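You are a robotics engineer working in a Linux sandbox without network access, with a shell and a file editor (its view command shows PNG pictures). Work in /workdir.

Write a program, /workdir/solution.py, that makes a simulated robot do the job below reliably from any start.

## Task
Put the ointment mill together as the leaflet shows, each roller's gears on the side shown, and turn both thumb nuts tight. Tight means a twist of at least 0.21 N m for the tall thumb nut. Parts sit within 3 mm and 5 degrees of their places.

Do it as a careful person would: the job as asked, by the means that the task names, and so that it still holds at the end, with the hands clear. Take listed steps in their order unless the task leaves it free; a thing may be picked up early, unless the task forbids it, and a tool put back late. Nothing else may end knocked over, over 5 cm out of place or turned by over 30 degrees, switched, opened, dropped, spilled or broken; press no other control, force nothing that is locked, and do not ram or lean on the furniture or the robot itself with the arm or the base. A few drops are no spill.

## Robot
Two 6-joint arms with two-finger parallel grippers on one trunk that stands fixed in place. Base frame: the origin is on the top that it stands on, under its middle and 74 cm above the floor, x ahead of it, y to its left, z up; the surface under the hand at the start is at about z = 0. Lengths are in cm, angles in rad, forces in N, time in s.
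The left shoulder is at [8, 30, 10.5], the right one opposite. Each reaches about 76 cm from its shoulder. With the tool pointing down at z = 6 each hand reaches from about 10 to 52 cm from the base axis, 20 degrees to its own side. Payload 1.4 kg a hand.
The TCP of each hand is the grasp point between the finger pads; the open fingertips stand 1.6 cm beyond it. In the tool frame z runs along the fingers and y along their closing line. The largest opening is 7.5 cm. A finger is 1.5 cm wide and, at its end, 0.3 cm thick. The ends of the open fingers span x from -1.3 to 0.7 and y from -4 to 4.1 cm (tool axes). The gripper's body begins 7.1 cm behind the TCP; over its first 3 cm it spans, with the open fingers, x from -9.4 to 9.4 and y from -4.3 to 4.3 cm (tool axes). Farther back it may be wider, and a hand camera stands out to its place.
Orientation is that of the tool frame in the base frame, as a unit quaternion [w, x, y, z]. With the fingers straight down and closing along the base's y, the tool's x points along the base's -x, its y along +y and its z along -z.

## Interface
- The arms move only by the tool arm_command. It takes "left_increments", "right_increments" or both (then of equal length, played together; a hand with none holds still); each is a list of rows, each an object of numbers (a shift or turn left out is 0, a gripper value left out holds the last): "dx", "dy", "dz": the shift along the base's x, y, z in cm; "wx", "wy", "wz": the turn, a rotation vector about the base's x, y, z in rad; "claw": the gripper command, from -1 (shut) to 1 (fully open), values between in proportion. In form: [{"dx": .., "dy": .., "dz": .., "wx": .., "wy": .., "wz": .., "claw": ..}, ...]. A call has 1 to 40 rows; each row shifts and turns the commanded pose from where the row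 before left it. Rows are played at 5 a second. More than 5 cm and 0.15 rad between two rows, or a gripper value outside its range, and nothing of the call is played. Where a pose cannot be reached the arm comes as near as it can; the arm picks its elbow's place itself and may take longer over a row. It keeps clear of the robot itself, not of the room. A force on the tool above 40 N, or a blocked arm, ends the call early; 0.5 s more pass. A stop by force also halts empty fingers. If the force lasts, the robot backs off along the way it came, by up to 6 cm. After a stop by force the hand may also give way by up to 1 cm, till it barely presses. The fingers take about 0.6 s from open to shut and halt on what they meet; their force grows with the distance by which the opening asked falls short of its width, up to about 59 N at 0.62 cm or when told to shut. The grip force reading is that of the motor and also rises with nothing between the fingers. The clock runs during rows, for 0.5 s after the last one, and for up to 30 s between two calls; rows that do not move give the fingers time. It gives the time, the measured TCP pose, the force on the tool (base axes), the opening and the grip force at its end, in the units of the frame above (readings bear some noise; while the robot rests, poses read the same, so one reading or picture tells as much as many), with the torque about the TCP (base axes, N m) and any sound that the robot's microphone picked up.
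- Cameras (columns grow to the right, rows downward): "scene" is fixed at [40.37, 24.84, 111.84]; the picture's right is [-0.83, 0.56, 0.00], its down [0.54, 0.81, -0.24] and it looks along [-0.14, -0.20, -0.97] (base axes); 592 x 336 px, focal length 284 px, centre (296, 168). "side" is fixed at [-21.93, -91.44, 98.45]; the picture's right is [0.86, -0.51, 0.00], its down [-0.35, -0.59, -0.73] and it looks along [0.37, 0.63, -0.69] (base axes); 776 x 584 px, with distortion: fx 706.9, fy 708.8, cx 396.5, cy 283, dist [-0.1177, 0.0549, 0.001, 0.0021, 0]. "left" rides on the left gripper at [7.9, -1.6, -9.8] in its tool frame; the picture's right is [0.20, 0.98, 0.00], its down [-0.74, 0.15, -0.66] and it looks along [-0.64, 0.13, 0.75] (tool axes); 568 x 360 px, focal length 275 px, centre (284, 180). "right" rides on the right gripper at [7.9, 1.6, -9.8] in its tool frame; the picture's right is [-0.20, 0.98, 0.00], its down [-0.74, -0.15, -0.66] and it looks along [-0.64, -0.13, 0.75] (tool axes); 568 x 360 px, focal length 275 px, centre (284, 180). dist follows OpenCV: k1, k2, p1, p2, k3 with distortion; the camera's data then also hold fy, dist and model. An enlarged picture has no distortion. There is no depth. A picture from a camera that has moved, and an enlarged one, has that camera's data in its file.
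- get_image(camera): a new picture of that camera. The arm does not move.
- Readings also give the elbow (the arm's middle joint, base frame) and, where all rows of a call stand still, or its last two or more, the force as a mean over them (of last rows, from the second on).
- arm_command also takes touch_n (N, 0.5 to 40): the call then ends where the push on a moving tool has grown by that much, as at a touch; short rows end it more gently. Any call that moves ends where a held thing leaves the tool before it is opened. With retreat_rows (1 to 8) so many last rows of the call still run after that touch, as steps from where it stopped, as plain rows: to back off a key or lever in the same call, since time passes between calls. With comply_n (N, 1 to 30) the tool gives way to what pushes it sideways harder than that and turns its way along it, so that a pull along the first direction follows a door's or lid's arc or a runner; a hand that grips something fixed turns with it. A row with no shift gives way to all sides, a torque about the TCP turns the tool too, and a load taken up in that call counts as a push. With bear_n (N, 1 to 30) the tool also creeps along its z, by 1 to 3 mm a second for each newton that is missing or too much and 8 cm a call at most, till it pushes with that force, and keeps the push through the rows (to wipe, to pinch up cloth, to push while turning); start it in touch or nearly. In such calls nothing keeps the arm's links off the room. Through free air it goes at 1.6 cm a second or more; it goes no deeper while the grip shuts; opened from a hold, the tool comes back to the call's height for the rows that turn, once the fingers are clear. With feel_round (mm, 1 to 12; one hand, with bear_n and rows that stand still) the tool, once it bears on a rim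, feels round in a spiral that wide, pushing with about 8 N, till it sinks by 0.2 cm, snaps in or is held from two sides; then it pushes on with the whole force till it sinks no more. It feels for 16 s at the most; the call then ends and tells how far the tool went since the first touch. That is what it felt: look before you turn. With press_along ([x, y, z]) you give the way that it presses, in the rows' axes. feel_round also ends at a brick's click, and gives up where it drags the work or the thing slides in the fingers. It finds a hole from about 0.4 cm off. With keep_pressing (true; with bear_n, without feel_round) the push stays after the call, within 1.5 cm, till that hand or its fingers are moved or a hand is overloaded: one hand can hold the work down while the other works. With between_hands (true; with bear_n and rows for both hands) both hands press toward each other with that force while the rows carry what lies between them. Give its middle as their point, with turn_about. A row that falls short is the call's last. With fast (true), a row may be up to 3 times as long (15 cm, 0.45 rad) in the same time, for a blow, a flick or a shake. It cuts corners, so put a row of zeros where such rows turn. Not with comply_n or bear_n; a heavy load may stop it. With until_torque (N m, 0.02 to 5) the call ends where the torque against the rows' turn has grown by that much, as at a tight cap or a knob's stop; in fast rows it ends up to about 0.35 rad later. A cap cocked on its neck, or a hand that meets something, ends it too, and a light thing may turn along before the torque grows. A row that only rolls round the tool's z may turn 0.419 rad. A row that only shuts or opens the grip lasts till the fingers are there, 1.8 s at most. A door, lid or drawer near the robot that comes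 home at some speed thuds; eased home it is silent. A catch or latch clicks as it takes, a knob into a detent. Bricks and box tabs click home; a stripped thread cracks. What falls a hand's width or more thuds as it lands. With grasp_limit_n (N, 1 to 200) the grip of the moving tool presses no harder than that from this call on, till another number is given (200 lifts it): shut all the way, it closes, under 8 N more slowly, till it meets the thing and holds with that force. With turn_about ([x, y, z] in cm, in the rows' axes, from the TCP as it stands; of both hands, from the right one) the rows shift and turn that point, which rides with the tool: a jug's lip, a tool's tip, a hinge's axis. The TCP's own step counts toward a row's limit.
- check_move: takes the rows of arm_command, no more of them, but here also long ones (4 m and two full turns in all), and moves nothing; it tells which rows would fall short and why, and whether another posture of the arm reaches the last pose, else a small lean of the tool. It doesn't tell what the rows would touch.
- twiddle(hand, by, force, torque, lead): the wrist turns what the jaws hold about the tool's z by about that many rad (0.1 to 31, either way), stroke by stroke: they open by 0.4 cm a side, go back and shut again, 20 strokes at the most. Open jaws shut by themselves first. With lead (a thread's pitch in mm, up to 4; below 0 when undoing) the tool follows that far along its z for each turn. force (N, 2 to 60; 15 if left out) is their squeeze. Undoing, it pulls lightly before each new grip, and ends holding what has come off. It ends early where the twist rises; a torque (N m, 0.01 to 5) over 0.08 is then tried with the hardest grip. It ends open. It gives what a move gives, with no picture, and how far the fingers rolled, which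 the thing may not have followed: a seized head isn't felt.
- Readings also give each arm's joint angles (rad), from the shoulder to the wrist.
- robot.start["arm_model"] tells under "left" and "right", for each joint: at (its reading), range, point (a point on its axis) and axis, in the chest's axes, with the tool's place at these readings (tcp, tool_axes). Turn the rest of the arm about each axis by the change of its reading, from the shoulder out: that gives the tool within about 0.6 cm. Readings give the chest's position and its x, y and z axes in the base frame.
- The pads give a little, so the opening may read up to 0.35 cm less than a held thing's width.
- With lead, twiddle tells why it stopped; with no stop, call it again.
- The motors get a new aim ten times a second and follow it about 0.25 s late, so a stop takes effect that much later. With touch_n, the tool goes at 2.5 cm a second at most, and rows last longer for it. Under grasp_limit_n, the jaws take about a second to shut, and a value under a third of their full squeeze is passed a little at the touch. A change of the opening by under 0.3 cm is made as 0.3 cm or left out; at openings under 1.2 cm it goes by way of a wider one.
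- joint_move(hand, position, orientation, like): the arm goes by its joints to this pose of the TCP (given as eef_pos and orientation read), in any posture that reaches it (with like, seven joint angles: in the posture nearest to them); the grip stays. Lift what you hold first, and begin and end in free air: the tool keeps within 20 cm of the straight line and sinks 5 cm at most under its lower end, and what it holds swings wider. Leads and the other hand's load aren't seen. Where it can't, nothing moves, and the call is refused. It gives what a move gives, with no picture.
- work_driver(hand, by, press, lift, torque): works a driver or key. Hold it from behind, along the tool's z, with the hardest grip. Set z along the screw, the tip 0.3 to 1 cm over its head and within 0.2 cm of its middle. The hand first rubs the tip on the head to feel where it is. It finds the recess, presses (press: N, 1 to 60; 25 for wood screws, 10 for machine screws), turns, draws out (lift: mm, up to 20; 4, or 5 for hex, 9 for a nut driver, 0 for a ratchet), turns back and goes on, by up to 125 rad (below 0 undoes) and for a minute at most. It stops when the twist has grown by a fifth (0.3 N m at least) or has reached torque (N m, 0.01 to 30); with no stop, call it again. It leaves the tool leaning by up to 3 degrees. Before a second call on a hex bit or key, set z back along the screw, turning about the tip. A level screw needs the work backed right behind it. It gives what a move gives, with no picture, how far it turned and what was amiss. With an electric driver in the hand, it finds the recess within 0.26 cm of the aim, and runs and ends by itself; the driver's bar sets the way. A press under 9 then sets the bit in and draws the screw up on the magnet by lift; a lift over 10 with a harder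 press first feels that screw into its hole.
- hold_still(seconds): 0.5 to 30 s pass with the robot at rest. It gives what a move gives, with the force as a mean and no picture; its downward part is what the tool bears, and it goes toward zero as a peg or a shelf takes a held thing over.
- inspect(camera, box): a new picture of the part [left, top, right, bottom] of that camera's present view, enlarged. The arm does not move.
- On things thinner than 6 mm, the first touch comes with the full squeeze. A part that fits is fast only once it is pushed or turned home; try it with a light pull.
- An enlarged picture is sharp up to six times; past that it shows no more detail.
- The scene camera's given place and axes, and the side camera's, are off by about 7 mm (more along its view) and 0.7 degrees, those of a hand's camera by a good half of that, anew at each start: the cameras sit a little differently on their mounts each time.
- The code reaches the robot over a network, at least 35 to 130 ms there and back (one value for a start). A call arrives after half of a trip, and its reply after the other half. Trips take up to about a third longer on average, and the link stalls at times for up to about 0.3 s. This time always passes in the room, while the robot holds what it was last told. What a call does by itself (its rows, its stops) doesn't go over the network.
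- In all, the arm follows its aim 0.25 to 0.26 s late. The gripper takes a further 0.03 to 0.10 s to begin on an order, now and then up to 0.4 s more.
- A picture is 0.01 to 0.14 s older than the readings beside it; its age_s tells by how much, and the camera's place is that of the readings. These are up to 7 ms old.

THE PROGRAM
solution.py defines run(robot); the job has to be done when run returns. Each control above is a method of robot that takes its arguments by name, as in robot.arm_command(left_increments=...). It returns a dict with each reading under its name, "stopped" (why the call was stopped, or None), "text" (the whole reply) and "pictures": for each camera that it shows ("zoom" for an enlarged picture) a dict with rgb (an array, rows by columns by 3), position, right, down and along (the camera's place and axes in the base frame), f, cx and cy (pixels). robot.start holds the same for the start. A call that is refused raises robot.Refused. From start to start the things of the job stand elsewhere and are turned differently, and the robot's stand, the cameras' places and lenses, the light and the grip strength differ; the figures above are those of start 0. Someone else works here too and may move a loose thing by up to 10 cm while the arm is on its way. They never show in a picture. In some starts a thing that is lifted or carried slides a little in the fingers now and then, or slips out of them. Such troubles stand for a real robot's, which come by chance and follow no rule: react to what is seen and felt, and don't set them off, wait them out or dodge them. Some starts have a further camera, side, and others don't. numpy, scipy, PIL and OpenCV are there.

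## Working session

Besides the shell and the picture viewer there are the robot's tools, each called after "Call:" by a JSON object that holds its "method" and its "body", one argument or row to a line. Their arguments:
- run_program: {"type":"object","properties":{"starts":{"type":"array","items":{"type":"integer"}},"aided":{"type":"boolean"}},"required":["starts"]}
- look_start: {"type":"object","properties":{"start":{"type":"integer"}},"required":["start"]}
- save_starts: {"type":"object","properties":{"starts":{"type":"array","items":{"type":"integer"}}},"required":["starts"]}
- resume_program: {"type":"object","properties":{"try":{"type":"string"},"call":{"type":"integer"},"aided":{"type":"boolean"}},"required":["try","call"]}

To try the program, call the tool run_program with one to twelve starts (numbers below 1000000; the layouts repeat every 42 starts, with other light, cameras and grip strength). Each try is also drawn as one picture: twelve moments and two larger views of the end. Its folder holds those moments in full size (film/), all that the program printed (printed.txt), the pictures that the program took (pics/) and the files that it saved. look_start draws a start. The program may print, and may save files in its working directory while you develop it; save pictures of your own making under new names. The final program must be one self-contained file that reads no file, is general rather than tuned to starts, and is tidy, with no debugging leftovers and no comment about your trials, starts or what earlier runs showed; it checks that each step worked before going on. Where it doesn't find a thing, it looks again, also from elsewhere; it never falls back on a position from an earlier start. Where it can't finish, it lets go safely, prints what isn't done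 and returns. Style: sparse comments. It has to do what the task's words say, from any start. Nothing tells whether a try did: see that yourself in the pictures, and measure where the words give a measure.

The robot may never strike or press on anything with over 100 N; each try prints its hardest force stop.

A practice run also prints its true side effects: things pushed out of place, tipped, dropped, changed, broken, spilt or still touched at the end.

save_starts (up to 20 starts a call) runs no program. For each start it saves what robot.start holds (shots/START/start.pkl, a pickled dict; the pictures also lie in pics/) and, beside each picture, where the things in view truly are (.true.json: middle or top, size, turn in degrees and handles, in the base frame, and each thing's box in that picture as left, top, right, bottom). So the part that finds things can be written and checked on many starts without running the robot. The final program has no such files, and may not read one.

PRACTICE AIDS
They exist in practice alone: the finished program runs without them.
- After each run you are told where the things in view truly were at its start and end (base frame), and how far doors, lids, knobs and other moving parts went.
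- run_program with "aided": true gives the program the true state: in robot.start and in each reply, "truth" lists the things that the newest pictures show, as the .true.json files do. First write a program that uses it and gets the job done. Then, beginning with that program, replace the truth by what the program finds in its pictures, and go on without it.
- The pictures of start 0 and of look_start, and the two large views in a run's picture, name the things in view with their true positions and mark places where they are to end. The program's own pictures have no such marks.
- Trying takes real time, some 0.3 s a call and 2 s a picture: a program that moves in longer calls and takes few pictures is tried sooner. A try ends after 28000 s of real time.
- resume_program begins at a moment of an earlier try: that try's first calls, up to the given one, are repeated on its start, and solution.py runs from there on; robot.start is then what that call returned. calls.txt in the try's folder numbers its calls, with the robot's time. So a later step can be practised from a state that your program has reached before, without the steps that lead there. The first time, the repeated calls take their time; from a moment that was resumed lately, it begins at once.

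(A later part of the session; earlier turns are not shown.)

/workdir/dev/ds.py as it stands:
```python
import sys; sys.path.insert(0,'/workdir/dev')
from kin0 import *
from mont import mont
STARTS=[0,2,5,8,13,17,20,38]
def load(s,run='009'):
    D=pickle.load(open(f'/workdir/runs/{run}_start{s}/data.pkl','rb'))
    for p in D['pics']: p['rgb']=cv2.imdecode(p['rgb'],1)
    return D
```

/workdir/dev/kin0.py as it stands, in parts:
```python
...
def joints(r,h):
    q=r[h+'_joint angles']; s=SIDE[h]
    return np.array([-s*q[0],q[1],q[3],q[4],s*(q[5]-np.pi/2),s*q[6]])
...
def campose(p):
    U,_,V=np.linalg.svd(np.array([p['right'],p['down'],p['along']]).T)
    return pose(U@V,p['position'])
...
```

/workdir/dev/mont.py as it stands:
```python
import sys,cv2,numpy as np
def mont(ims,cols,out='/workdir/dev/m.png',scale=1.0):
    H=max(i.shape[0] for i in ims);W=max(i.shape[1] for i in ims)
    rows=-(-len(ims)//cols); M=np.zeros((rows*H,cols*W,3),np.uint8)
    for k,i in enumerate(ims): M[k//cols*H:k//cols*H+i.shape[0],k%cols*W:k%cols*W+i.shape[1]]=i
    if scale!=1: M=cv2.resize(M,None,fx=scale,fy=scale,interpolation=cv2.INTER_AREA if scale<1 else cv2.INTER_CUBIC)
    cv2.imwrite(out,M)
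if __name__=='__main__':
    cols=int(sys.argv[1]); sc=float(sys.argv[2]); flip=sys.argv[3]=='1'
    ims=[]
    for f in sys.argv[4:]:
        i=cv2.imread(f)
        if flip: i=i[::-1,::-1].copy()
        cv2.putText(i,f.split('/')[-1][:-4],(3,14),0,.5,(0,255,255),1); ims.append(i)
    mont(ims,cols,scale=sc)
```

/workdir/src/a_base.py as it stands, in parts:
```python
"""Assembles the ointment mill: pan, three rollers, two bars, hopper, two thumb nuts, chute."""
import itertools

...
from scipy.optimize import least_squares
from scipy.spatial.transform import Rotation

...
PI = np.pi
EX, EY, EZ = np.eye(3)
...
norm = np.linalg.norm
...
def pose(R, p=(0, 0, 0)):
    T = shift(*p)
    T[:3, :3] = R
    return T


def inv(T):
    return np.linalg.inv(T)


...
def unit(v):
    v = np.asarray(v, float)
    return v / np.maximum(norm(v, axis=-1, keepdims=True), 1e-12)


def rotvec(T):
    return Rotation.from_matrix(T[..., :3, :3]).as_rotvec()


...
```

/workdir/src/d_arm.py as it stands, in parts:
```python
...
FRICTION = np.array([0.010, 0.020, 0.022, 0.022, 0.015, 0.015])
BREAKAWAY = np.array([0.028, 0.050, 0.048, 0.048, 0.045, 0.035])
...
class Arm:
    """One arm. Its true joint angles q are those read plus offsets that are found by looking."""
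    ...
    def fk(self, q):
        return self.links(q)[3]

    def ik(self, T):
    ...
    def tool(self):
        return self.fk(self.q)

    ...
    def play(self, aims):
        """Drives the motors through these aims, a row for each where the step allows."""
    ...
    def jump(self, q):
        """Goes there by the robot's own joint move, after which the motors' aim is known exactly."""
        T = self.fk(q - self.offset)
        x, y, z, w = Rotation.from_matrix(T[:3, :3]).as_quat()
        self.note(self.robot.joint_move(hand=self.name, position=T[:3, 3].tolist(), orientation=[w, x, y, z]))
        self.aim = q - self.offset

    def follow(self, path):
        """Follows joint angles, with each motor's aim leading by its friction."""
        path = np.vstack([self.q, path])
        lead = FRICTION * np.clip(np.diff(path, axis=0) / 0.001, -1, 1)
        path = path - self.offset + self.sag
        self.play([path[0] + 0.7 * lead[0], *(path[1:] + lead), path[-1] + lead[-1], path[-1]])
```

Call:
{"method": "run_program", "body": {
  "starts": [1,6],
  "aided": true
}}

```text
start 1: the program ran to its end; ended at 132 s after 74 calls; force stops 0; side effects: none; picture: runs/012_start1/film.png
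truly, at the start (base frame, cm): drip pan middle [39.5, -6.0, 0.9], turned 98.0 degrees; outlet chute middle [53.5, -18.2, 3.3], turned 82.0 degrees; feed hopper middle [16.8, -11.9, 1.9], turned 114.0 degrees; bearing bar middle [19.5, 2.8, 1.8], turned 86.0 degrees; bearing bar middle [41.0, -22.9, 1.8], turned -64.0 degrees; red geared roller middle [36.1, 37.0, 3.9], turned 3.0 degrees; yellow geared roller middle [34.8, 44.4, 3.9], turned 3.0 degrees; green geared roller middle [35.6, 29.5, 3.9], turned 3.0 degrees; tall thumb nut middle [38.7, 59.4, 1.5], turned 179.0 degrees; tall thumb nut middle [15.3, 23.0, 1.5], turned 13.0 degrees; roller draining rack middle [35.1, 39.4, 2.3], turned 3.0 degrees; ointment mill frame middle [30.4, 15.0, 7.2], turned -90.0 degrees; leaflet middle [66.3, 13.0, 13.3], turned -90.0 degrees; batch label box middle [69.9, -43.0, 2.5], turned -102.0 degrees
truly, at the end (base frame, cm): drip pan middle [39.5, -6.0, 0.9], turned 98.0 degrees; outlet chute middle [53.5, -18.2, 3.3], turned 82.0 degrees; feed hopper middle [16.8, -11.9, 1.9], turned 114.0 degrees; bearing bar middle [19.5, 2.8, 1.8], turned 86.0 degrees; bearing bar middle [41.0, -22.9, 1.8], turned -64.0 degrees; red geared roller middle [36.1, 37.0, 3.9], turned 3.0 degrees; yellow geared roller middle [34.8, 44.4, 3.9], turned 3.0 degrees; green geared roller middle [35.6, 29.5, 3.9], turned 3.0 degrees; tall thumb nut middle [38.7, 59.4, 1.5], turned 179.0 degrees; tall thumb nut middle [15.3, 23.0, 1.5], turned 13.0 degrees; roller draining rack middle [35.1, 39.4, 2.3], turned 3.0 degrees; batch label box middle [69.9, -43.0, 2.5], turned -102.0 degrees; ointment mill frame middle [30.4, 15.0, 7.2], turned -90.0 degrees; leaflet middle [66.3, 13.0, 13.3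], turned -90.0 degrees

start 6: the program ran to its end; ended at 130 s after 74 calls; force stops 0; side effects: none; picture: runs/012_start6/film.png
truly, at the start (base frame, cm): drip pan middle [23.1, -22.1, 0.9], turned -77.0 degrees; outlet chute middle [50.6, -30.8, 3.3], turned 112.0 degrees; feed hopper middle [15.7, -43.7, 1.9], turned 92.0 degrees; bearing bar middle [63.6, -31.2, 1.8], turned -47.0 degrees; bearing bar middle [41.2, -43.8, 1.8], turned 166.0 degrees; red geared roller middle [38.4, 23.3, 3.9], turned -1.0 degrees; yellow geared roller middle [37.6, 30.8, 3.9], turned -1.0 degrees; green geared roller middle [37.3, 15.8, 3.9], turned -1.0 degrees; tall thumb nut middle [50.2, 10.0, 1.5], turned 74.0 degrees; tall thumb nut middle [21.6, 23.5, 1.5], turned 58.0 degrees; roller draining rack middle [37.5, 25.7, 2.3], turned -1.0 degrees; leaflet middle [65.7, 5.1, 13.3], turned -90.0 degrees; ointment mill frame middle [30.4, -5.0, 7.2], turned -90.0 degrees; cream base tub middle [69.9, 55.0, 7.0], turned -78.0 degrees
truly, at the end (base frame, cm): drip pan middle [23.1, -22.1, 0.9], turned -77.0 degrees; outlet chute middle [50.6, -30.8, 3.3], turned 112.0 degrees; feed hopper middle [15.7, -43.7, 1.9], turned 92.0 degrees; bearing bar middle [63.6, -31.2, 1.8], turned -47.0 degrees; bearing bar middle [41.2, -43.8, 1.8], turned 166.0 degrees; red geared roller middle [38.4, 23.3, 3.9], turned -1.0 degrees; yellow geared roller middle [37.6, 30.8, 3.9], turned -1.0 degrees; green geared roller middle [37.3, 15.8, 3.9], turned -1.0 degrees; tall thumb nut middle [50.2, 10.0, 1.5], turned 74.0 degrees; tall thumb nut middle [21.6, 23.5, 1.5], turned 58.0 degrees; roller draining rack middle [37.5, 25.7, 2.3], turned -1.0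 degrees; batch label box middle [69.9, -63.0, 2.5], turned -102.0 degrees; cream base tub middle [69.9, 55.0, 7.0], turned -78.0 degrees; leaflet middle [65.7, 5.1, 13.3], turned -90.0 degrees
```

```bash
cd /workdir && sed 's/  */ /g' runs/012_start1/log.txt
```

```text
go [ -1.5 8.4 -1.3 8.7 -5.4 -12.1] [-0.9 -1.1 -3.4]
[43. 34.9 22.7]
A00 [ 1.3 5.4 8.8 0.3 -1. -4.7] [-0.8 0.4 -4.8]
A01 [-3.1 3.6 -6.1 5.3 1. 3.1] [ 0.3 -1.1 0.3]
A02 [ 2.1 -1.9 3.3 -1.8 -2.5 1.2] [-0.3 0.3 -0.2]
A10 [-0.4 -0.8 0.9 -1. 2.9 -5.2] [-0.2 0.5 0.1]
A11 [-5.4 4. -6.8 3.4 -2.4 1.4] [ 1. -2.4 0.5]
A12 [ 2. -8.3 17.4 -9.9 1.3 6.1] [-1.2 0.6 -1.8]
A20 [ 2.6 -4.1 1.8 0.1 -2.2 -1.1] [-0.9 0.6 0.8]
A21 [ -0.8 5.7 -11.6 8.3 2.4 -7. ] [0.2 0.4 1. ]
A22 [-0. 1.6 4.5 -5.7 0.2 5.8] [ 1. -0.1 -1.5]
A30 [ 2.2 5.7 -9. 0.8 -2.8 -2.1] [1.7 0.6 0.8]
A31 [-2.5 2.8 -5.7 4.2 2.7 0.8] [ 0.3 -0.5 0.5]
A32 [ 2.5 -4.4 5.1 1.6 -1.6 -0.9] [-1.7 0.5 -0.3]
B00 [ 3.5 4.4 -1.8 -7. -0.9 -5.1] [ 2.1 1.6 -0.4]
B01 [-7. -2.9 5.8 -1.6 2.5 7. ] [-0.3 -2.5 -0.7]
B02 [-3.5 -3.4 1.7 5. 4.1 3.3] [-1.6 -0.9 0.2]
B10 [ 5.2 -1.2 1.7 -6.3 -3.6 -4.7] [0.8 1.6 0.4]
B11 [ 4.1 -4.5 7.4 0.6 0.9 -4.6] [-2. 1.7 -0.9]
B12 [ 2.4 -0.3 2. -1.6 -8.7 1.5] [ 0.2 -0.6 -0.5]
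B20 [ -3. 11.5 -25.4 14.5 7.1 3.1] [1.7 0.1 3. ]
B21 [-3.9 6.1 4. -8.1 2.6 2.6] [ 2.2 -0.9 -2.7]
B22 [ 5.8 -9.1 5.7 1.1 -5. -2.8] [-2.4 1.2 1.2]
B30 [-6.3 -1.7 -1.8 2.2 4.2 3.3] [-0.1 -1.8 1.1]
B31 [ 2.7 -3.6 4.6 -0.4 -4.4 -1.1] [-1. 0.2 -0.2]
B32 [-3.3 0.2 8.7 -9.8 8.3 -0.8] [ 1. 0.3 -1.9]
j2 [ 2. 0.3 1.2 -0. -0.5 1. ] [-0.2 0.6 -0.5]
j2 [ 0.2 14.9 -0.5 0.5 -2. -2. ] [ 1.7 0. -5.2]
j2 [-2.5 11.5 -1.1 0.8 3. 2.4] [ 1.4 -0.4 -3.8]
j2 [ 0.4 11. 4.6 -3.2 -1.4 -1.9] [ 1.2 0.1 -5.2]
line(0, 0, 3) [-1. -4. 0.6 -2.6 1.8 0.5] [ 0. -0.1 1.5]
line(0, 0, -3) [ 1.4 4.2 15.2 0.1 -0.6 0.9] [-2. 0.2 -6.4]
line(0, 2, 0) [-1.4 1.8 -3.9 -2.1 2.2 3.8] [ 1.4 -0.1 0.8]
line(2, 0, 0) [-2.5 0.6 -3.2 5.6 4. -0.9] [-0.7 -0.4 0.4]
line(0, 0, 1) [-0.1 -2.9 -3.4 2.2 -1.4 -0. ] [-0.3 -0.3 2. ]
line(0, 0, -1) [ 0.8 11.1 3. 0.1 -0.6 0.2] [ 0.6 0.3 -5.2]
line(-2, -2, 0) [ 2.7 0.7 8.9 -4.5 -4.1 -8.4] [-0.6 0.6 -2.8]
go [ -1.6 -1.9 10. -12.3 5.4 4. ] [ 0.9 -0.6 -1.3]
[ 50.1 -57.4 20.9]
A00 [ 1.1 -2.7 -1.9 1. -3.1 1.6] [-0.3 0.2 2. ]
A01 [-1. -1.4 13. -4.7 1.6 -0.6] [-0.8 0.2 -3.4]
A02 [ 2.9 -10.1 17.2 -7.6 -2.9 -2.6] [-0.8 1.7 -0.1]
A10 [ -3.4 10.4 -20.3 12.6 3.1 0.3] [ 0.1 -1.5 0.5]
A11 [ 2.6 6.1 -1.9 -0.9 -1.2 0.4] [ 1.5 0.5 -2.2]
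A12 [ -0.1 -11.7 13.8 -5.5 1.1 -0.7] [-1.4 1. 1.5]
A20 [ 1.9 4.4 -12.7 5.7 -4.9 1.4] [ 0.7 -0.2 1.8]
A21 [ 0.1 8.3 -7.8 2.4 0.2 -5.1] [ 1.4 -0.4 -1.6]
A22 [-3.1 -6.4 -0.1 1.1 3.9 3.6] [-1.4 -0.4 3. ]
A30 [ 1.9 4.4 5.6 -3.8 -2.4 3.5] [ 0.6 0.2 -3.7]
A31 [ -0.4 -1.2 -11.7 6.9 0.8 -0.2] [-0.2 0. 4. ]
A32 [-1.7 10.2 -7.6 0. 3.2 -2. ] [ 1.6 -1.2 -2.4]
B00 [ 0.7 -14.9 32.8 -12.3 2.9 -0.3] [-2.2 2.2 -3. ]
B01 [ 4.6 6.5 -16.2 8.9 -9.7 -0.7] [1. 0.4 1.7]
B02 [ -7.3 -12.7 20.3 -16.2 8.4 2.9] [-1.7 -1.9 0.8]
B10 [ 6.1 0.1 -7.7 4.8 -5.4 -1.1] [1.2 2. 2.3]
B11 [ 0.3 5.6 -8.3 8.1 0.3 -4.3] [ 0.2 0.3 -0.8]
B12 [-1. 0.8 7.2 -3.5 2.6 1.2] [-0.1 -0.1 -2.6]
B20 [-0.5 -4.5 9.9 -9. -4.4 5.3] [-0.6 -1. -0.2]
B21 [ -2.2 10. -14.1 5.8 4.8 -0.9] [ 1.2 -1. -0.8]
B22 [ 1.6 -7.8 5.9 -2.6 3.7 0.4] [-0.1 1.7 1.9]
B30 [-2. 6.3 -6.6 5.5 -3.8 -2.9] [-0.5 -1.5 -1.4]
B31 [ 1.6 -1.6 -2.6 -1.9 -0.8 4.6] [0.7 0.2 1.9]
B32 [-1.7 -6.8 9.3 0.5 3.2 -0.6] [-1.8 0.6 -0.1]
j2 [-0.1 15.1 -2.4 2.9 0.5 -1.2] [ 1.1 -0.5 -7. ]
j2 [ 0. 1.9 0.7 -0.6 -0.1 -0.3] [ 0.2 -0.1 -1.1]
j2 [-0.2 16.9 -5.7 3.8 -1.8 -1.3] [ 1.1 -1. -6.8]
j2 [-1.1 14.8 8.2 -5.9 2. 2. ] [ 1. -0.9 -9.7]
line(0, 0, 3) [ 1.9 5.1 -27.7 14.3 -1.8 -2.1] [0.5 0.6 5.1]
line(0, 0, -3) [ 1.9 19.3 -6.4 10.3 0.4 0.4] [ 0.7 0.8 -8.6]
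line(0, 2, 0) [ 2.9 16.8 -5.8 4.7 2.6 -0.3] [ 1.9 1.2 -6.8]
line(2, 0, 0) [-0.2 -2.7 -1.7 3.6 3.3 4. ] [-0.6 0.6 1.5]
line(0, 0, 1) [ 0.4 -9.5 3.8 2.1 -1.2 -2.3] [-1.4 0.8 3.4]
line(0, 0, -1) [ 0.9 27.8 -16.6 10. 0.2 1.5] [ 1.9 -0.4 -9.5]
line(-2, -2, 0) [ 1. 20.7 -12.2 6.3 -6.7 -2.1] [ 1.2 -1.2 -6.7]
```

```bash
cd /workdir && python3 - <<'E'
import sys; sys.path.insert(0,'dev')
from ds import *
np.set_printoptions(precision=2)
D=load(0,'010')
for h in ('left','right'):
    P=[p for p in D['pics'] if p['tag'][:2]==('hand',h)]
    X=[inv(tool(p['state'],h))@campose(p) for p in P]
    g=np.array([np.r_[(inv(X[0])@x)[:3,3]*10,rotvec((inv(X[0])@x)[:3,:3])*1e3] for x in X]); print('cam vs tcp',g.std(0))
    X2=[inv(fk(h,joints(p['state'],h)))@campose(p) for p in P]
    g=np.array([np.r_[(inv(X2[0])@x)[:3,3]*10,rotvec((inv(X2[0])@x)[:3,:3])*1e3] for x in X2]); print('cam vs fk',g.std(0))
    d=np.array([ik(h,tool(p['state'],h))-joints(p['state'],h) for p in P])*1e3; print('ik-j',d.mean(0),d.std(0))
    print(np.array([joints(p['state'],h) for p in P[-12:]]).T*1000)
    print(d[-12:].T)
E
sed -n 1,40p runs/011_start1/log.txt | cut -c1-150; cat dev/e6.py | head -40
```

```text
cam vs tcp [0.15 0.17 0.15 0.89 0.76 0.77]
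cam vs fk [0.12 0.2  0.23 1.01 0.9  0.66]
ik-j [-0.05 -0.19 -0.27 -0.17  0.1   0.07] [0.74 0.92 1.22 1.03 1.2  1.05]
[[-532.  -548.  -546.  -546.  -546.  -546.  -546.  -546.  -546.  -546.  -546.  -546. ]
 [-258.  -258.  -237.  -260.  -260.  -257.  -257.  -257.  -257.  -257.  -257.  -257. ]
 [1758.  1758.  1758.  1758.  1765.  1724.  1730.  1731.  1731.  1731.  1731.  1731. ]
 [ 925.   925.   923.   923.   920.   920.   925.   897.   897.   899.   899.   899. ]
 [-296.8 -294.8 -292.8 -292.8 -289.8 -289.8 -291.8 -289.8 -259.8 -299.8 -294.8 -291.8]
 [1225.  1222.  1222.  1223.  1222.  1220.  1220.  1220.  1220.  1220.  1227.  1201. ]]
[[ 0.29  0.06 -0.73  0.24 -0.16 -0.96  0.22 -0.34 -1.23  0.48 -0.67 -0.31]
 [-1.04  0.12 -2.19 -0.98 -0.57 -1.09 -0.76  0.9  -1.22  0.27  0.78 -0.97]
 [-0.37 -1.18  0.32  1.08  0.17  0.13  0.75 -0.86  1.37  0.25 -0.44  1.12]
 [ 0.43  0.85 -0.49 -2.04 -0.6   0.43 -1.26  0.85 -0.59 -0.75  0.28 -0.52]
 [-0.41  1.94  0.51  0.03 -1.24  0.99  0.27 -0.5   1.35 -1.82  1.56 -0.06]
 [ 0.35  0.02  0.78  0.44  1.82  0.56  0.24  0.62  1.15 -0.47  1.15 -0.53]]
cam vs tcp [0.13 0.15 0.18 0.84 0.91 1.  ]
cam vs fk [0.2  0.21 0.25 0.98 1.07 1.24]
ik-j [-0.06 -0.18 -0.1  -0.17 -0.08 -0.35] [1.   0.93 1.22 1.15 1.14 1.09]
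[[ 1023.   1009.   1009.   1016.   1014.   1016.   1014.   1016.   1014.   1016.   1014.   1014. ]
 [ -391.   -396.   -391.   -407.   -407.   -405.   -405.   -405.   -405.   -405.   -405.   -405. ]
 [ 1840.   1840.   1840.   1840.   1866.   1834.   1838.   1838.   1838.   1838.   1838.   1838. ]
 [ 1304.   1304.   1304.   1304.   1304.   1304.   1312.   1276.   1276.   1278.   1278.   1278. ]
 [ -110.2  -110.2  -108.2  -110.2  -110.2  -110.2  -110.2  -111.2  -101.2  -134.2  -129.2  -129.2]
 [-1384.  -1384.  -1386.  -1388.  -1388.  -1388.  -1388.  -1388.  -1388.  -1388.  -1379.  -1410. ]]
[[ 0.69  0.9  -1.52 -1.59  0.75  0.5  -0.09  0.04  1.94 -0.    0.45  1.94]
 [-0.99 -0.66  1.45 -0.3   0.14  1.01  0.16  0.59  0.2   0.96  0.41  0.98]
 [-1.08 -1.18 -2.43  0.18 -0.38 -0.39  0.15 -0.58 -0.38 -0.66 -1.03 -0.09]
 [-0.64 -0.25  0.79 -0.92 -0.63 -0.01 -0.81  0.57 -0.16  0.82  1.12  0.04]
 [-0.03 -0.19 -0.2   0.09 -1.32 -1.83 -1.   -0.87 -1.73  1.23 -1.34 -1.21]
 [-1.81 -0.54  1.09  1.07 -1.3  -0.5  -0.3  -1.84 -1.68 -1.79 -1.29 -1.2 ]]
joint 0 rows 1 amp [ 6  8 10 12 14 16 18 20] + [ 2.4  0.3  1.3  1.1 -0.3  0.5  0.3 -0.8] - [ 0.8 -0.5 -0.5 -0.8  0.   0.5 -0.3 -5. ] other mm [0.  0.2
joint 0 rows 2 amp [ 6  8 10 12 14 16 18 20] + [-0.8 -0.3 -0.3 -0.8  0.   3.4  3.9  7.1] - [-0.3 -0.3  0.  -3.2 -2.1 -3.4 -6.1 -6.6] other mm [0.1 0.4
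joint 1 rows 1 amp [15 20 25 30 35 40 45 50] + [ 0.6 -0.2  0.3  0.3  0.3  0.5  7.7 16. ] - [ 0.   0.  -0.3 -0.3  0.  -0.5 -6.1 -6.6] other mm [0.2 0.7
joint 1 rows 2 amp [15 20 25 30 35 40 45 50] + [-0.3  1.6  4.6  8.8 13.3 21.8 25.1 26.3] - [  0.   -0.3   0.   -4.1   0.  -10.5 -21.1 -19.2] other mm 
joint 2 rows 1 amp [15 20 25 30 35 40 45 50] + [-0.5  0.   0.2  0.4  0.  11.3 22.5 19.3] - [  0.    0.   -0.2  -0.2  -8.7  -7.8  -9.4 -16.4] other mm 
joint 2 rows 2 amp [15 20 25 30 35 40 45 50] + [-0.2  0.  14.5 12.4 20.9 19.3 24.7 27.6] - [  0.   -0.2 -12.   -6.3 -13.  -16.5 -12.9 -17.9] other mm 
joint 3 rows 1 amp [15 20 25 30 35 40 45 50] + [ 7.3  2.1  4.   3.8  3.   8.4 17.7 12.1] - [  0.    0.   -1.7  -2.6  -8.2  -8.3 -17.3 -15.1] other mm 
joint 3 rows 2 amp [15 20 25 30 35 40 45 50] + [ 6.5  5.7  2.1 11.3  9.7 17.6 20.8 20.2] - [  0.3  -2.4  -3.3  -9.6 -17.4 -16.9 -14.8 -16.1] other mm 
joint 4 rows 1 amp [12 16 20 24 28 32 36 40] + [ 1.8  0.   0.6  1.8 -1.2  1.8  1.8  1.8] - [-1.8  0.  -0.6 -1.2  1.8 -4.2 -2.4 -7.8] other mm [0.1 1.5
joint 4 rows 2 amp [12 16 20 24 28 32 36 40] + [-1.2 -1.2  0.   0.6  6.   6.   7.2 14.4] - [ -0.    1.8  -0.6   0.6  -8.4  -7.8  -8.4 -16.2] other mm 
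joint 5 rows 1 amp [12 16 20 24 28 32 36 40] + [-0.6 -0.3  3.5  4.6  4.4  6.4  5.9  9.8] - [ -0.5  -0.   -2.9  -4.6  -4.4  -6.9  -7.4 -11.9] other mm 
joint 5 rows 2 amp [12 16 20 24 28 32 36 40] + [-0.   2.   4.5  6.6  9.   9.8 14.  15.7] - [  0.   -4.7  -1.9  -6.  -11.6 -11.9 -14.5 -12.8] other mm 
jm 220.0 None [35.24, -57.89, 6.11] [ -6 -14  15  10 -14 -10] [-4.1, 3.7, -1.0] 0.0 []
touch 221.5 stopped in row 4 (right hand): the force on the tool changed by as much as was asked; the commanded pose now lies on the row's line, as fa
zero 222.5 None [35.68, -58.39, 5.94] [  -7  -76 -144  204  -16   -9] [-1.2, 1.4, -1.8] 0.0 []
up2 223.5 None [35.56, -58.32, 7.19] [  -8  -53 -147  194  -14   -9] [-2.4, 1.9, -2.9] 0.0 []
jm 224.3 None [35.75, -58.35, 6.99] [ -5 -13 -19  21 -14  -9] [2.0, -2.2, 3.1] 0.0 []
touch 228.1 None [35.88, -58.54, 0.79] [ -6 -22 -14  16 -14  -8] [-0.3, -1.0, 2.4] 0.0 []
zero 229.1 None [35.96, -58.6, 0.76] [ -6 -22 -13  10 -13  -7] [0.3, -0.6, 2.4] 0.0 []
up2 230.1 None [35.45, -58.09, 0.96] [ -6   1  25 -20 -14  -8] [-3.8, 3.1, -1.4] 0.0 []
jm 231.0 None [35.92, -58.5, 4.6] [ -5  26  16 -37 -14  -9] [-0.5, 0.3, -3.2] 0.0 []
down 232.8 None [35.58, -58.23, 3.07] [ -6   2  -7  13 -13  -8] [2.6, -3.6, 0.6] 0.0 []
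down 233.7 None [35.76, -58.4, 2.93] [ -6  -3 -14  13 -14  -9] [1.6, -2.9, 2.2] 0.0 []
down 234.5 None [35.74, -58.39, 2.57] [ -6  -8 -11  13 -14  -9] [1.4, -2.1, 2.5] 0.0 []
down 235.3 None [35.83, -58.48, 2.34] [ -6 -14 -13  12 -14  -8] [1.4, -2.1, 3.3] 0.0 []
down 236.1 None [35.87, -58.49, 2.06] [ -6 -18 -15  15 -14  -9] [-0.3, -2.0, 2.8] 0.0 []
down 236.9 None [35.9, -58.54, 1.77] [ -6 -24 -14  15 -14  -9] [-0.5, -0.6, 3.1] 0.0 []
down 237.7 None [35.93, -58.55, 1.23] [ -6 -21 -18  18 -14  -7] [0.5, -0.9, 2.6] 0.0 []
jm 238.6 None [36.04, -58.58, 4.65] [ -4  23  19 -47 -14 -10] [-0.5, -0.2, -2.8] 0.0 []
down 240.4 None [35.74, -58.31, 3.39] [ -4  -1 -15  17 -15  -8] [2.0, -2.9, 1.2] 0.0 []
bear 243.0 None [36.84, -58.66, 1.29] [  8  36  18 -80 -15  -9] [-1.2, -1.1, 3.0] 0.0 []
zero 244.0 None [36.87, -58.68, 1.29] [  7  36  18 -81 -13  -8] [0.3, -1.4, 2.5] 0.0 []
up2 245.1 None [36.33, -58.14, 1.46] [   7   50   67 -114  -12  -10] [-3.9, 2.6, -2.2] 0.0 []
jm 245.9 None [36.01, -58.13, 4.49] [  3  27  19 -33 -14  -8] [0.0, 0.2, -3.4] 0.0 []
down 247.7 None [36.0, -58.16, 3.5] [  3  -1 -19  19 -15  -9] [3.7, -1.7, 2.6] 0.0 []
feel 260.3 None [38.45, -58.79, -3.29] [  29  143   41 -217  -14  -27] [-1.1, -1.4, 2.5] 0.0 []
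zero 261.3 None [38.45, -58.79, -3.29] [  29  143   41 -217  -14  -27] [-0.2, -1.0, 3.4] 0.0 []
up2 262.4 None [38.13, -58.48, -3.24] [  30  159   94 -267  -14  -26] [-2.9, 1.6, -2.8] 0.0 []
def run(robot):
    L=open('log.txt','w')
    def log(*a): print(*a,file=L,flush=True)
    h='right'; st={}
    def jm(T):
        x,y,z,w=Ro.from_matrix(T[:3,:3]).as_quat()
        r=robot.joint_move(hand=h,position=T[:3,3].tolist(),orientation=[w,x,y,z]); st['cmd']=T; return r
    def mv(Ts,**k):
        P=[st['cmd']]+Ts
        r=robot.arm_command(**{h+'_increments':[row(A,B) for A,B in zip(P,P[1:])]},**k); st['cmd']=Ts[-1]; return r
    mq=lambda qs:mv([fk(h,q) for q in qs])
    A=pose(ry(-.4)@DOWN,[44,-30,16]); q0=ik(h,A)
    I=lambda v:np.round(1000*np.array(v)).astype(int)
    jm(A); r=robot.hold_still(seconds=2)
    for j,top in enumerate((.02,.05,.05,.05,.04,.04)):
        e=np.eye(6)[j]; ax=(fk(h,q0+1e-4*e)[:3,3]-A[:3,3])/1e-4
        for n in (1,2):
            out={1:[],-1:[]};oth=[]
            for amp in np.linspace(.3,1,8)*top:
                for sg in (1,-1):
                    q=ik(h,tool(r,h)); p=tool(r,h)[:3,3]
                    r=mq([q+sg*amp*e]*n+[q]); d=tool(r,h)[:3,3]-p; s=d@ax/(ax@ax); out[sg].append(s if j<5 else (ik(h,tool(r,h))-q)[5]); oth.append(np.linalg.norm(d-s*ax))
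            log('joint',j,'rows',n,'amp',I(np.linspace(.3,1,8)*top),'+',np.round(1000*np.array(out[1]),1),'-',np.round(1000*np.array(out[-1]),1),'other mm',np.round(10*np.array([np.median(oth),max(oth)]),1))
    def rep(tag,r): log(tag,r['clock'],r['stopped'],r[h+'_eef_pos'],I(ik(h,tool(r,h))-ik(h,st['cmd'])),r[h+'_ft_force'],r[h+'_gripper_width'],[l for l in r['text'].split('\n') if not l.startswith(('left','right_','chest','clock','right joints'))])
    B=pose(ry(-.3)@DOWN,[36,-58,6]); jm(B); rep('jm',robot.arm_command(right_increments=[{'claw':-1}]))
    sh=lambda d,n=1:[pose(None,np.array(d)*(i+1))@st['cmd'] for i in range(n)]
    for tn in (3,8):
        rep('touch',mv(sh([0,0,-.4],16),touch_n=tn)); rep('zero',mv(sh([0,0,0],2))); rep('up2',mv(sh([0,0,1],2))); rep('jm',jm(B))
    rep('down',mv(sh([0,0,-.5],6)))
    for i in range(6): rep('down',mv(sh([0,0,-.5],1)))
    rep('jm',jm(B)); rep('down',mv(sh([0,0,-.5],6)))
    rep('bear',mv(sh([0,0,0],10),bear_n=4)); rep('zero',mv(sh([0,0,0],2))); rep('up2',mv(sh([0,0,1],2)))
    rep('jm',jm(B)); rep('down',mv(sh([0,0,-.5],6)))
    rep('feel',mv(sh([0,0,0],3),bear_n=6,feel_round=4)); rep('zero',mv(sh([0,0,0],2))); rep('up2',mv(sh([0,0,1],2)))
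```

```bash
cd /workdir && sed -n '1,6p;27,32p' runs/012_start1/calls.txt | cut -c1-400; grep -E '^(j2|A[12])' runs/012_start6/log.txt | sed 's/  */ /g'
```

```text
1 1.1 s joint_move
2 2.2 s joint_move
3 4.8 s arm_command
4 6.6 s arm_command
5 8.4 s arm_command
6 10.2 s arm_command
27 48.4 s arm_command
28 49.2 s arm_command
29 50.0 s arm_command
30 50.8 s arm_command
31 51.6 s arm_command
32 53.5 s arm_command
A10 [-4.7 -8. 17.7 -9.4 6.2 9.5] [-1. -1.2 -2. ]
A11 [ 7.3 6.5 -10.7 1.8 -13.3 -10.4] [1.5 1.1 0.9]
A12 [-0.5 -6.8 10.1 -3.6 4.6 1. ] [-1.5 0.4 -0.5]
A20 [-0.3 -3.3 2.6 0.9 0.5 -0.6] [-1. -0.1 0.2]
A21 [ -4.2 9.3 -11. 2.9 3.8 7. ] [ 2.3 -1. 0.1]
A22 [ 8. -3. 7.3 -6.3 -8.9 -11. ] [-0.4 1.9 -0.9]
j2 [ 1.8 -0.3 3.8 -3.8 -0.9 -1.6] [ 0.2 0.6 -0.8]
j2 [-1.3 12.1 0. 0.9 1.3 -0.9] [ 1.3 -0.1 -4.4]
j2 [-0.9 7.7 2.5 -1.8 -1.2 1.5] [ 1.1 -0.5 -3.4]
j2 [ 0.9 14.3 2.2 -1.6 0.3 -0.7] [ 1.6 0.6 -5.7]
A10 [ -0. -15.2 15.3 -5.4 1.2 -0.4] [-1.9 1.3 2.7]
A11 [-0.2 3.4 2.1 -5.2 -2.7 0.2] [ 0.7 -1. -1.7]
A12 [ 1.1 1.5 -4.7 2.5 -2. -3. ] [0.4 0.2 0.7]
A20 [ -1.9 17.3 -20.8 10.9 1.8 3.4] [ 1.3 -1.6 -2.5]
A21 [ 1.9 -20.6 31.5 -18.9 -0.1 -2.4] [-1.2 1.9 1.2]
A22 [ -2.3 21.6 -25. 15.7 2. 2.2] [ 1.2 -1.7 -3.7]
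j2 [-1.2 4.4 4. -4.2 1.1 1.2] [ 0.5 -0.8 -3.1]
j2 [ 0.6 17.8 -1.1 0.4 -1.3 0.4] [ 1.6 -0.8 -8.5]
j2 [-1.6 0.9 0.6 0.8 2.3 -1.4] [-0.3 -0.3 -0.8]
j2 [ 1. 13.4 -6.2 3.6 -1.9 0. ] [ 1.2 -0.4 -4.9]
```

```bash
cd /workdir && cat > dev/e8.py <<'E'
import pickle
def camera_pose(p):
    U,_,V=np.linalg.svd(np.array([p['right'],p['down'],p['along']]).T)
    return pose(U@V,p['position'])
def run(robot):
    np.set_printoptions(precision=1,suppress=True,linewidth=170)
    D=[]; last={}
    old=Arm.note
    def note(s,r): last['r']=r; old(s,r)
    Arm.note=note
    def J(a):
        q=last['r'][a.name+'_joint angles']; s=a.side
        return np.array([-s*q[0],q[1],q[3],q[4],s*(q[5]-np.pi/2),s*q[6]])
    A={n:Arm(robot,n,s) for n,s in (('left',1),('right',-1))}
    for a in A.values(): a.jump(np.array([a.q[0],0,1.2,1,0,0]))
    def rep(tag,a,q):
        d=dict(tag=tag,goal=q,aim=a.aim,q1=a.q,j1=J(a))
        a.note(robot.hold_still(seconds=.5)); d.update(q2=a.q,j2=J(a))
        r=robot.get_image(camera=a.name); d['q3']=a.ik(camera_pose(r['pictures'][a.name])@inv(a.mount)); d['keys']=list(r)
        D.append(d)
    a,q0=A['left'],np.array([.1,.1,1.35,1.15,.2,.5])
    a.follow(np.linspace(a.q,q0,8)[1:]); rep('go',a,q0)
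    way=np.array([1,1,1,-1,1,1])
    pat=np.array([-BREAKAWAY,-BREAKAWAY,0*FRICTION,FRICTION,FRICTION,0*FRICTION])
    for i in range(10): a.play(q0+way*pat); rep('A',a,q0)
    pat=np.array([-BREAKAWAY,-BREAKAWAY,-BREAKAWAY,0*FRICTION,FRICTION,FRICTION,FRICTION,FRICTION,0*FRICTION])
    for i in range(10): a.play(q0+way*pat); rep('C',a,q0)
    for i in range(6): a.play([q0]); rep('zero',a,q0)
    for i in range(8): a.play([a.aim+np.eye(6)[1]*(.03 if i==0 else .01)]); rep('j2',a,q0)
    pickle.dump(D,open('data.pkl','wb'))
E
cat src/a_base.py src/d_arm.py dev/e8.py > solution.py
```

```text
(no output)
```

Call:
{"method": "run_program", "body": {
  "starts": [1],
  "aided": true
}}

```text
start 1: the program ran to its end; ended at 101 s after 107 calls; force stops 0; side effects: none; picture: runs/013_start1/film.png
truly, at the start (base frame, cm): drip pan middle [39.5, -6.0, 0.9], turned 98.0 degrees; outlet chute middle [53.5, -18.2, 3.3], turned 82.0 degrees; feed hopper middle [16.8, -11.9, 1.9], turned 114.0 degrees; bearing bar middle [19.5, 2.8, 1.8], turned 86.0 degrees; bearing bar middle [41.0, -22.9, 1.8], turned -64.0 degrees; red geared roller middle [36.1, 37.0, 3.9], turned 3.0 degrees; yellow geared roller middle [34.8, 44.4, 3.9], turned 3.0 degrees; green geared roller middle [35.6, 29.5, 3.9], turned 3.0 degrees; tall thumb nut middle [38.7, 59.4, 1.5], turned 179.0 degrees; tall thumb nut middle [15.3, 23.0, 1.5], turned 13.0 degrees; roller draining rack middle [35.1, 39.4, 2.3], turned 3.0 degrees; ointment mill frame middle [30.4, 15.0, 7.2], turned -90.0 degrees; leaflet middle [66.3, 13.0, 13.3], turned -90.0 degrees; batch label box middle [69.9, -43.0, 2.5], turned -102.0 degrees
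truly, at the end (base frame, cm): drip pan middle [39.5, -6.0, 0.9], turned 98.0 degrees; outlet chute middle [53.5, -18.2, 3.3], turned 82.0 degrees; feed hopper middle [16.8, -11.9, 1.9], turned 114.0 degrees; bearing bar middle [19.5, 2.8, 1.8], turned 86.0 degrees; bearing bar middle [41.0, -22.9, 1.8], turned -64.0 degrees; red geared roller middle [36.1, 37.0, 3.9], turned 3.0 degrees; yellow geared roller middle [34.8, 44.4, 3.9], turned 3.0 degrees; green geared roller middle [35.6, 29.5, 3.9], turned 3.0 degrees; tall thumb nut middle [38.7, 59.4, 1.5], turned 179.0 degrees; tall thumb nut middle [15.3, 23.0, 1.5], turned 13.0 degrees; roller draining rack middle [35.1, 39.4, 2.3], turned 3.0 degrees; ointment mill frame middle [30.4, 15.0, 7.2], turned -90.0 degrees; leaflet middle [66.3, 13.0, 13.3], turned -90.0 degrees; batch label box middle [69.9, -43.0, 2.5], turned -102.0 degrees
```

```bash
cd /workdir && python3 - <<'E' | sed 's/  */ /g'
import pickle,numpy as np
D=pickle.load(open('runs/013_start1/data.pkl','rb'))
I=lambda v:np.round(v*1000).astype(int)
print(D[0]['keys'])
for d in D: print(d['tag'],I(d['j1']-d['goal']),'q1-j',I(d['q1']-d['j1']),'j2-j',I(d['j2']-d['j1']),'q2-j',I(d['q2']-d['j2']),'cam-j',I(d['q3']-d['j2']))
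E
```

```text
['stopped', 'text', 'taken', 'truth', 'pictures']
go [ -2 6 1 7 -5 -13] q1-j [ 0 2 -2 2 -1 1] j2-j [1 0 0 0 0 0] q2-j [-1 2 -2 2 0 1] cam-j [ 0 0 3 -4 1 -1]
A [ 3 13 -1 5 -3 -6] q1-j [ 0 0 0 -1 -2 0] j2-j [-2 0 0 0 0 0] q2-j [ 2 0 0 -1 -2 0] cam-j [ 2 0 2 -2 0 -1]
A [-2 8 4 4 -1 -3] q1-j [ 0 1 -1 1 0 1] j2-j [0 0 0 0 0 0] q2-j [ 0 1 -1 1 1 2] cam-j [ 0 -1 3 -4 1 -1]
A [-1 6 6 5 -3 -1] q1-j [ 0 0 1 -1 0 -1] j2-j [ 0 0 0 0 -2 0] q2-j [-1 0 1 -1 2 0] cam-j [ 1 -1 2 -3 2 -2]
A [ 3 12 -3 7 -5 -6] q1-j [-2 0 -2 4 3 2] j2-j [0 0 0 0 0 0] q2-j [-1 -2 1 1 1 1] cam-j [ 1 -3 4 -3 0 -2]
A [-7 10 3 5 1 1] q1-j [-1 -1 0 0 -1 1] j2-j [0 0 0 0 0 0] q2-j [-1 -2 3 -2 2 1] cam-j [ 1 -2 3 -3 0 -1]
A [-6 5 13 0 1 -1] q1-j [ 1 1 -2 3 -2 -2] j2-j [ 0 0 -2 0 0 0] q2-j [ 1 1 0 3 -1 -2] cam-j [ 1 -1 5 -3 0 -1]
A [-2 -1 17 -2 -1 -1] q1-j [ 0 2 -2 3 0 -1] j2-j [ 0 0 0 0 0 -2] q2-j [ 1 0 1 -1 -2 -1] cam-j [ 0 0 3 -2 1 0]
A [ 1 5 4 4 -5 -4] q1-j [0 0 2 0 2 0] j2-j [0 0 0 0 0 0] q2-j [0 0 2 0 2 0] cam-j [ 2 0 4 -3 1 -2]
A [-2 8 8 4 1 -1] q1-j [-1 1 -1 -1 1 0] j2-j [ 0 0 0 0 0 -2] q2-j [ 0 1 0 -2 -2 0] cam-j [ 0 0 2 -4 -1 0]
A [-4 13 1 4 2 -3] q1-j [ 0 -1 1 -1 0 0] j2-j [ 0 0 0 0 -1 0] q2-j [ 0 -1 1 -1 1 0] cam-j [ 1 -1 3 -3 1 0]
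C [-2 8 6 -5 1 -1] q1-j [1 1 0 1 0 0] j2-j [0 0 0 0 0 0] q2-j [1 1 0 1 0 0] cam-j [ 1 -1 3 -3 1 -2]
C [ 1 13 -4 7 -3 -3] q1-j [ 0 -1 2 -3 -1 -1] j2-j [0 0 0 0 0 0] q2-j [ 0 -1 2 -3 -1 -1] cam-j [ 1 -1 2 -3 1 -1]
C [-1 6 6 2 1 -1] q1-j [ 0 1 -1 1 -1 0] j2-j [0 0 0 0 0 0] q2-j [ 0 1 -2 1 -1 0] cam-j [ 0 0 1 -2 0 0]
C [-2 10 -1 4 -1 4] q1-j [-2 0 1 0 1 0] j2-j [-2 0 0 0 0 0] q2-j [0 0 1 0 2 1] cam-j [ 2 -2 5 -4 0 -1]
C [-4 8 4 0 4 4] q1-j [-1 -1 2 -1 0 -2] j2-j [ 0 0 0 0 0 -1] q2-j [-1 -1 2 -1 1 -1] cam-j [ 0 -2 4 -3 1 -1]
C [-2 10 4 0 -1 -1] q1-j [-1 1 -1 1 1 0] j2-j [0 0 0 0 0 0] q2-j [-1 1 -1 2 1 0] cam-j [ 1 -1 3 -3 0 -2]
C [ 1 3 15 -5 -3 1] q1-j [ 1 1 -3 2 -1 0] j2-j [ 0 0 -2 0 0 0] q2-j [ 1 0 -1 1 -1 1] cam-j [ 1 -2 4 -3 0 -1]
C [ 1 6 11 -2 1 -3] q1-j [ 0 1 -2 1 0 0] j2-j [-2 0 -1 0 0 0] q2-j [ 2 1 -1 1 -3 -1] cam-j [ 2 -1 3 -3 -1 -1]
C [-1 10 3 -3 -3 1] q1-j [ 0 0 -1 1 -2 -1] j2-j [0 0 0 1 0 0] q2-j [ 0 0 -1 0 -2 -1] cam-j [ 0 -1 1 -2 1 -1]
C [-2 6 11 -7 2 1] q1-j [ 0 1 -1 1 -1 -1] j2-j [0 0 0 0 0 0] q2-j [-1 1 -2 1 -1 -3] cam-j [-1 -1 4 -4 1 -2]
zero [-2 6 11 -7 2 1] q1-j [-1 1 -2 1 -1 -3] j2-j [0 0 0 0 0 0] q2-j [-1 1 -2 1 -1 -3] cam-j [-1 -1 4 -4 1 -2]
zero [-2 6 11 -7 2 1] q1-j [-1 1 -2 1 -1 -3] j2-j [0 0 0 0 0 0] q2-j [-1 1 -2 1 -1 -3] cam-j [-1 -1 4 -4 1 -2]
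zero [-2 6 11 -7 2 1] q1-j [-1 1 -2 1 -1 -3] j2-j [0 0 0 0 0 0] q2-j [-1 1 -2 1 -1 -3] cam-j [-1 -1 4 -4 1 -2]
zero [-2 6 11 -7 2 1] q1-j [-1 1 -2 1 -1 -3] j2-j [0 0 0 0 0 0] q2-j [-1 1 -2 1 -1 -3] cam-j [-1 -1 4 -4 1 -2]
zero [-2 6 11 -7 2 1] q1-j [-1 1 -2 1 -1 -3] j2-j [0 0 0 0 0 0] q2-j [-1 1 -2 1 -1 -3] cam-j [-1 -1 4 -4 1 -2]
zero [-2 6 11 -7 2 1] q1-j [-1 1 -2 1 -1 -3] j2-j [0 0 0 0 0 0] q2-j [-1 1 -2 1 -1 -3] cam-j [-1 -1 4 -4 1 -2]
j2 [-4 10 15 -9 2 -1] q1-j [ 0 1 -2 1 -1 1] j2-j [0 2 0 0 0 0] q2-j [-1 0 -2 0 1 1] cam-j [ 0 -1 1 -3 1 0]
j2 [ -4 17 15 -10 2 -1] q1-j [0 0 0 0 2 3] j2-j [0 5 0 0 0 0] q2-j [ 0 -1 2 -1 1 1] cam-j [ 0 -2 3 -3 1 0]
j2 [ -2 27 17 -10 2 -1] q1-j [-1 0 -1 0 1 0] j2-j [0 0 0 0 0 0] q2-j [-1 0 -1 0 1 0] cam-j [-1 0 1 -3 1 0]
j2 [ -2 43 17 -10 2 -1] q1-j [-2 1 -2 0 1 1] j2-j [ 0 0 1 -2 0 0] q2-j [ 0 3 -3 3 -1 2] cam-j [ 0 -1 3 -3 0 0]
j2 [ -4 50 18 -12 2 -1] q1-j [ 2 1 0 1 -3 1] j2-j [0 0 0 0 0 0] q2-j [ 1 1 -1 1 -1 1] cam-j [ 1 -1 4 -3 1 0]
j2 [ -2 57 18 -12 2 -1] q1-j [-1 0 1 0 0 1] j2-j [0 0 0 0 0 0] q2-j [-1 0 1 0 0 1] cam-j [ 0 0 2 -3 0 -1]
j2 [ -4 68 20 -14 2 -1] q1-j [-1 -1 0 2 1 3] j2-j [ 0 7 -2 0 0 0] q2-j [ 2 -1 0 1 -2 -1] cam-j [ 1 -2 3 -2 1 0]
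j2 [ -4 82 18 -14 2 -1] q1-j [ 0 -2 3 -1 -1 0] j2-j [0 0 0 0 0 0] q2-j [ 0 -2 3 -1 -1 0] cam-j [ 0 -1 3 -3 1 0]
```

```bash
cd /workdir && cp src/b_geom.py dev/old_geom.py && cat > src/b_geom.py <<'E'
# ---------------------------------------------------------------- solid models

class Solid:
    """The convex hull of some points."""

    def __init__(self, corners, bevel=0.03, drawn=True):
        self.corners = np.array(corners, float)
        hull = ConvexHull(self.corners)
        self.planes = np.unique(hull.equations.round(6), axis=0)
        self.edges = []
        for i, others in enumerate(hull.neighbors if drawn else []):
            for j in others[others > i]:
                n1, n2 = hull.equations[[i, j], :3]
                if n1 @ n2 < 0.9999:
                    self.edges.append((*self.corners[np.intersect1d(*hull.simplices[[i, j]])], n1, n2, bevel))


def prism(polygon, axis, lo, hi, **options):
    """A polygon drawn out along an axis; its coordinates are the two axes that follow."""
    return Solid([np.roll((w, u, v), axis) for u, v in polygon for w in (lo, hi)], **options)


def box(x, y, z, **options):
    return Solid(list(itertools.product(x, y, z)), **options)


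def circle(centre, radius, n):
    a = np.arange(n) * 2 * PI / n
    return np.c_[np.cos(a), np.sin(a)] * radius * (1 + 2.5 / n ** 2) + centre


def drum(centre, radius, axis, lo, hi, **options):
    return prism(circle(centre, radius, 12 if radius < 0.8 else 28), axis, lo, hi, **options)


def rim(centre, radius, z):
    """The edges round the mouth of an upright hole."""
    ring = np.c_[circle(centre, radius, 14), np.full(14, z)]
    return [(a, b, EZ, EZ, 0.0) for a, b in zip(ring, np.roll(ring, -1, 0))]


class Model:
    """A union of solids, with points strewn along its edges."""

    def __init__(self, solids, extra=(), step=0.3):
        self.solids = solids
        planes = np.vstack([s.planes for s in solids]).astype(np.float32)
        self.normals, self.offsets = planes[:, :3].T.copy(), planes[:, 3]
        self.first = np.cumsum([0] + [len(s.planes) for s in solids[:-1]])
        self.corners = np.vstack([s.corners for s in solids])
        self.lo, self.hi = self.corners.min(0), self.corners.max(0)
        self.middle, self.radius = (self.lo + self.hi) / 2, norm(self.hi - self.lo) / 2
        rows = []
        for a, b, n1, n2, bevel in [edge for s in solids for edge in s.edges] + list(extra):
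            length = norm(b - a)
            n = max(1, round(length / step / max(1.0, (length / 3) ** 0.5)))
            rows += [np.r_[a + (b - a) * (i + 0.5) / n, (b - a) / length, n1, n2, bevel] for i in range(n)]
        rows = np.array(rows)
        p, n1, n2 = rows[:, :3], rows[:, 6:9], rows[:, 9:12]
        dot = (n1 * n2).sum(1, keepdims=True)
        (under1, over1), (under2, over2) = ([self.depth(p + 0.04 * unit(a - dot * b) + lift * b) > 0
                                             for lift in (-0.01, 0.01)] for a, b in ((n1, n2), (n2, n1)))
        drawn_on = dot[:, 0] > 0.9999
        keep = drawn_on | ~((under1 & ~over1) | (under2 & ~over2) | (under1 & under2))
        self.p, self.t, self.n1, self.n2, self.bevel = np.split(rows[keep], (3, 6, 9, 12), axis=1)
        self.crease = (drawn_on | (dot[:, 0] < 0.8))[keep]

    def depth(self, P):
        """How far points lie inside; outside it is below 0 by at most the distance."""
        return -np.maximum.reduceat(np.float32(P) @ self.normals + self.offsets, self.first, axis=1).min(1)

    def distance(self, P, reach):
        """How far points are from it; beyond the reach, from its bounding box."""
        d = norm(np.maximum(np.maximum(self.lo - P, P - self.hi), 0), axis=1)
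        near = np.flatnonzero(d < reach)
        for i in np.array_split(near, 1 + len(near) // 4000):
            d[i] = np.maximum(np.where(d[i] > 0, d[i], -np.inf), -self.depth(P[i]))
        return d

    @functools.cached_property
    def skin(self):
        grid = np.stack(np.meshgrid(*(np.arange(a + 0.1, b, 1.5) for a, b in zip(self.lo, self.hi))), -1).reshape(-1, 3)
        P = np.vstack([self.corners, self.p, grid[abs(self.depth(grid) - 0.5) < 0.5]])
        return P[np.unique((P / 0.7).round(), axis=0, return_index=True)[1]]

    def hides(self, eye, P, grow=0.0):
        """Which of the points it covers, seen from the eye."""
        length = norm(eye - P, axis=1, keepdims=True)
        ray = (eye - P) / length
        hidden = np.zeros(len(P), bool)
        near = np.flatnonzero(norm(np.cross(ray, self.middle - P), axis=1) < self.radius + grow)
        rate = np.float32(ray[near]) @ self.normals
        rate[rate == 0] = 1e-9
        t = (np.float32(grow - 0.004) - self.offsets - np.float32(P[near]) @ self.normals) / rate
        enter = np.maximum.reduceat(np.where(rate < 0, t, -np.inf), self.first, axis=1)
        leave = np.minimum.reduceat(np.where(rate > 0, t, np.inf), self.first, axis=1)
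        hidden[near] = (np.maximum(enter, 0.12) < np.minimum(leave, length[near])).any(1)
        return hidden

    def outline(self, eye, every=1):
        """Points and directions of the edges that show from the eye."""
        view = eye - self.p
        f1, f2 = (view * self.n1).sum(1) > 0, (view * self.n2).sum(1) > 0
        i = np.flatnonzero((f1 != f2) | (f1 & self.crease))[::every]
        i = i[~self.hides(eye, self.p[i])]
        n1, n2, t = self.n1[i], self.n2[i], self.t[i]
        across = unit(np.cross(t, view[i]))
        sign = np.where((across * (n1 + n2)).sum(1, keepdims=True) < 0, -1, 1)
        out = np.where((f1 != f2)[i, None], across * sign, unit(n1 + n2))
        return self.p[i] + self.bevel[i] * (out - (n1 + n2) / (1 + (n1 * n2).sum(1, keepdims=True))), t * sign


E
sed -i 's/^import itertools/import functools\nimport itertools/; s/^from scipy.spatial.transform/from scipy.spatial import ConvexHull\nfrom scipy.spatial.transform/' src/a_base.py
cat > dev/t1.py <<'E'
import sys; sys.path.insert(0,'/workdir/dev')
from ds import load,STARTS,mont,campose
import numpy as np,cv2
def mosaic(tiles,res=.13):
    X,Y=np.meshgrid(np.arange(76,-2,-res),np.arange(78,-78,-res),indexing='ij')
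    out=np.zeros(X.shape+(3,),np.uint8)
    for p in tiles:
        c=(np.stack([X,Y,0*X],-1)-p['position'])@campose(p)[:3,:3]; q=(c[...,:2]/c[...,2:]*p['f']+[p['cx']-.5,p['cy']-.5]).astype(np.float32)
        cv2.remap(p['rgb'],q[...,0],q[...,1],cv2.INTER_LINEAR,out,cv2.BORDER_TRANSPARENT)
    return out
ims=[]
for s in STARTS[:6]:
    D=load(s); T=[p for p in D['pics'] if p['tag']=='scene']+[p for p in D['pics'] if p['tag']=='tile']
    ims.append(mosaic(T)[...,::-1]); print(s,T[0]['position'],len(T),T[1]['f']/T[0]['f'],np.abs(T[1]['along']-T[0]['along']).max())
mont(ims,2,scale=.75)
E
python3 dev/t1.py
```

```text
0 [ 40.37  24.84 111.84] 9 3.029598308668076 0.0
2 [ 35.55  35.88 116.72] 6 2.8256216556499845 0.0
5 [  3.74  -3.83 110.19] 9 2.4142450142450143 0.0
8 [-10.19  23.33 115.12] 5 1.918327556325823 0.0
13 [-20.66  22.33 137.72] 8 2.2944107452339684 0.0
17 [ 43.01 -36.55 117.8 ] 9 2.7069892473118276 0.0
```

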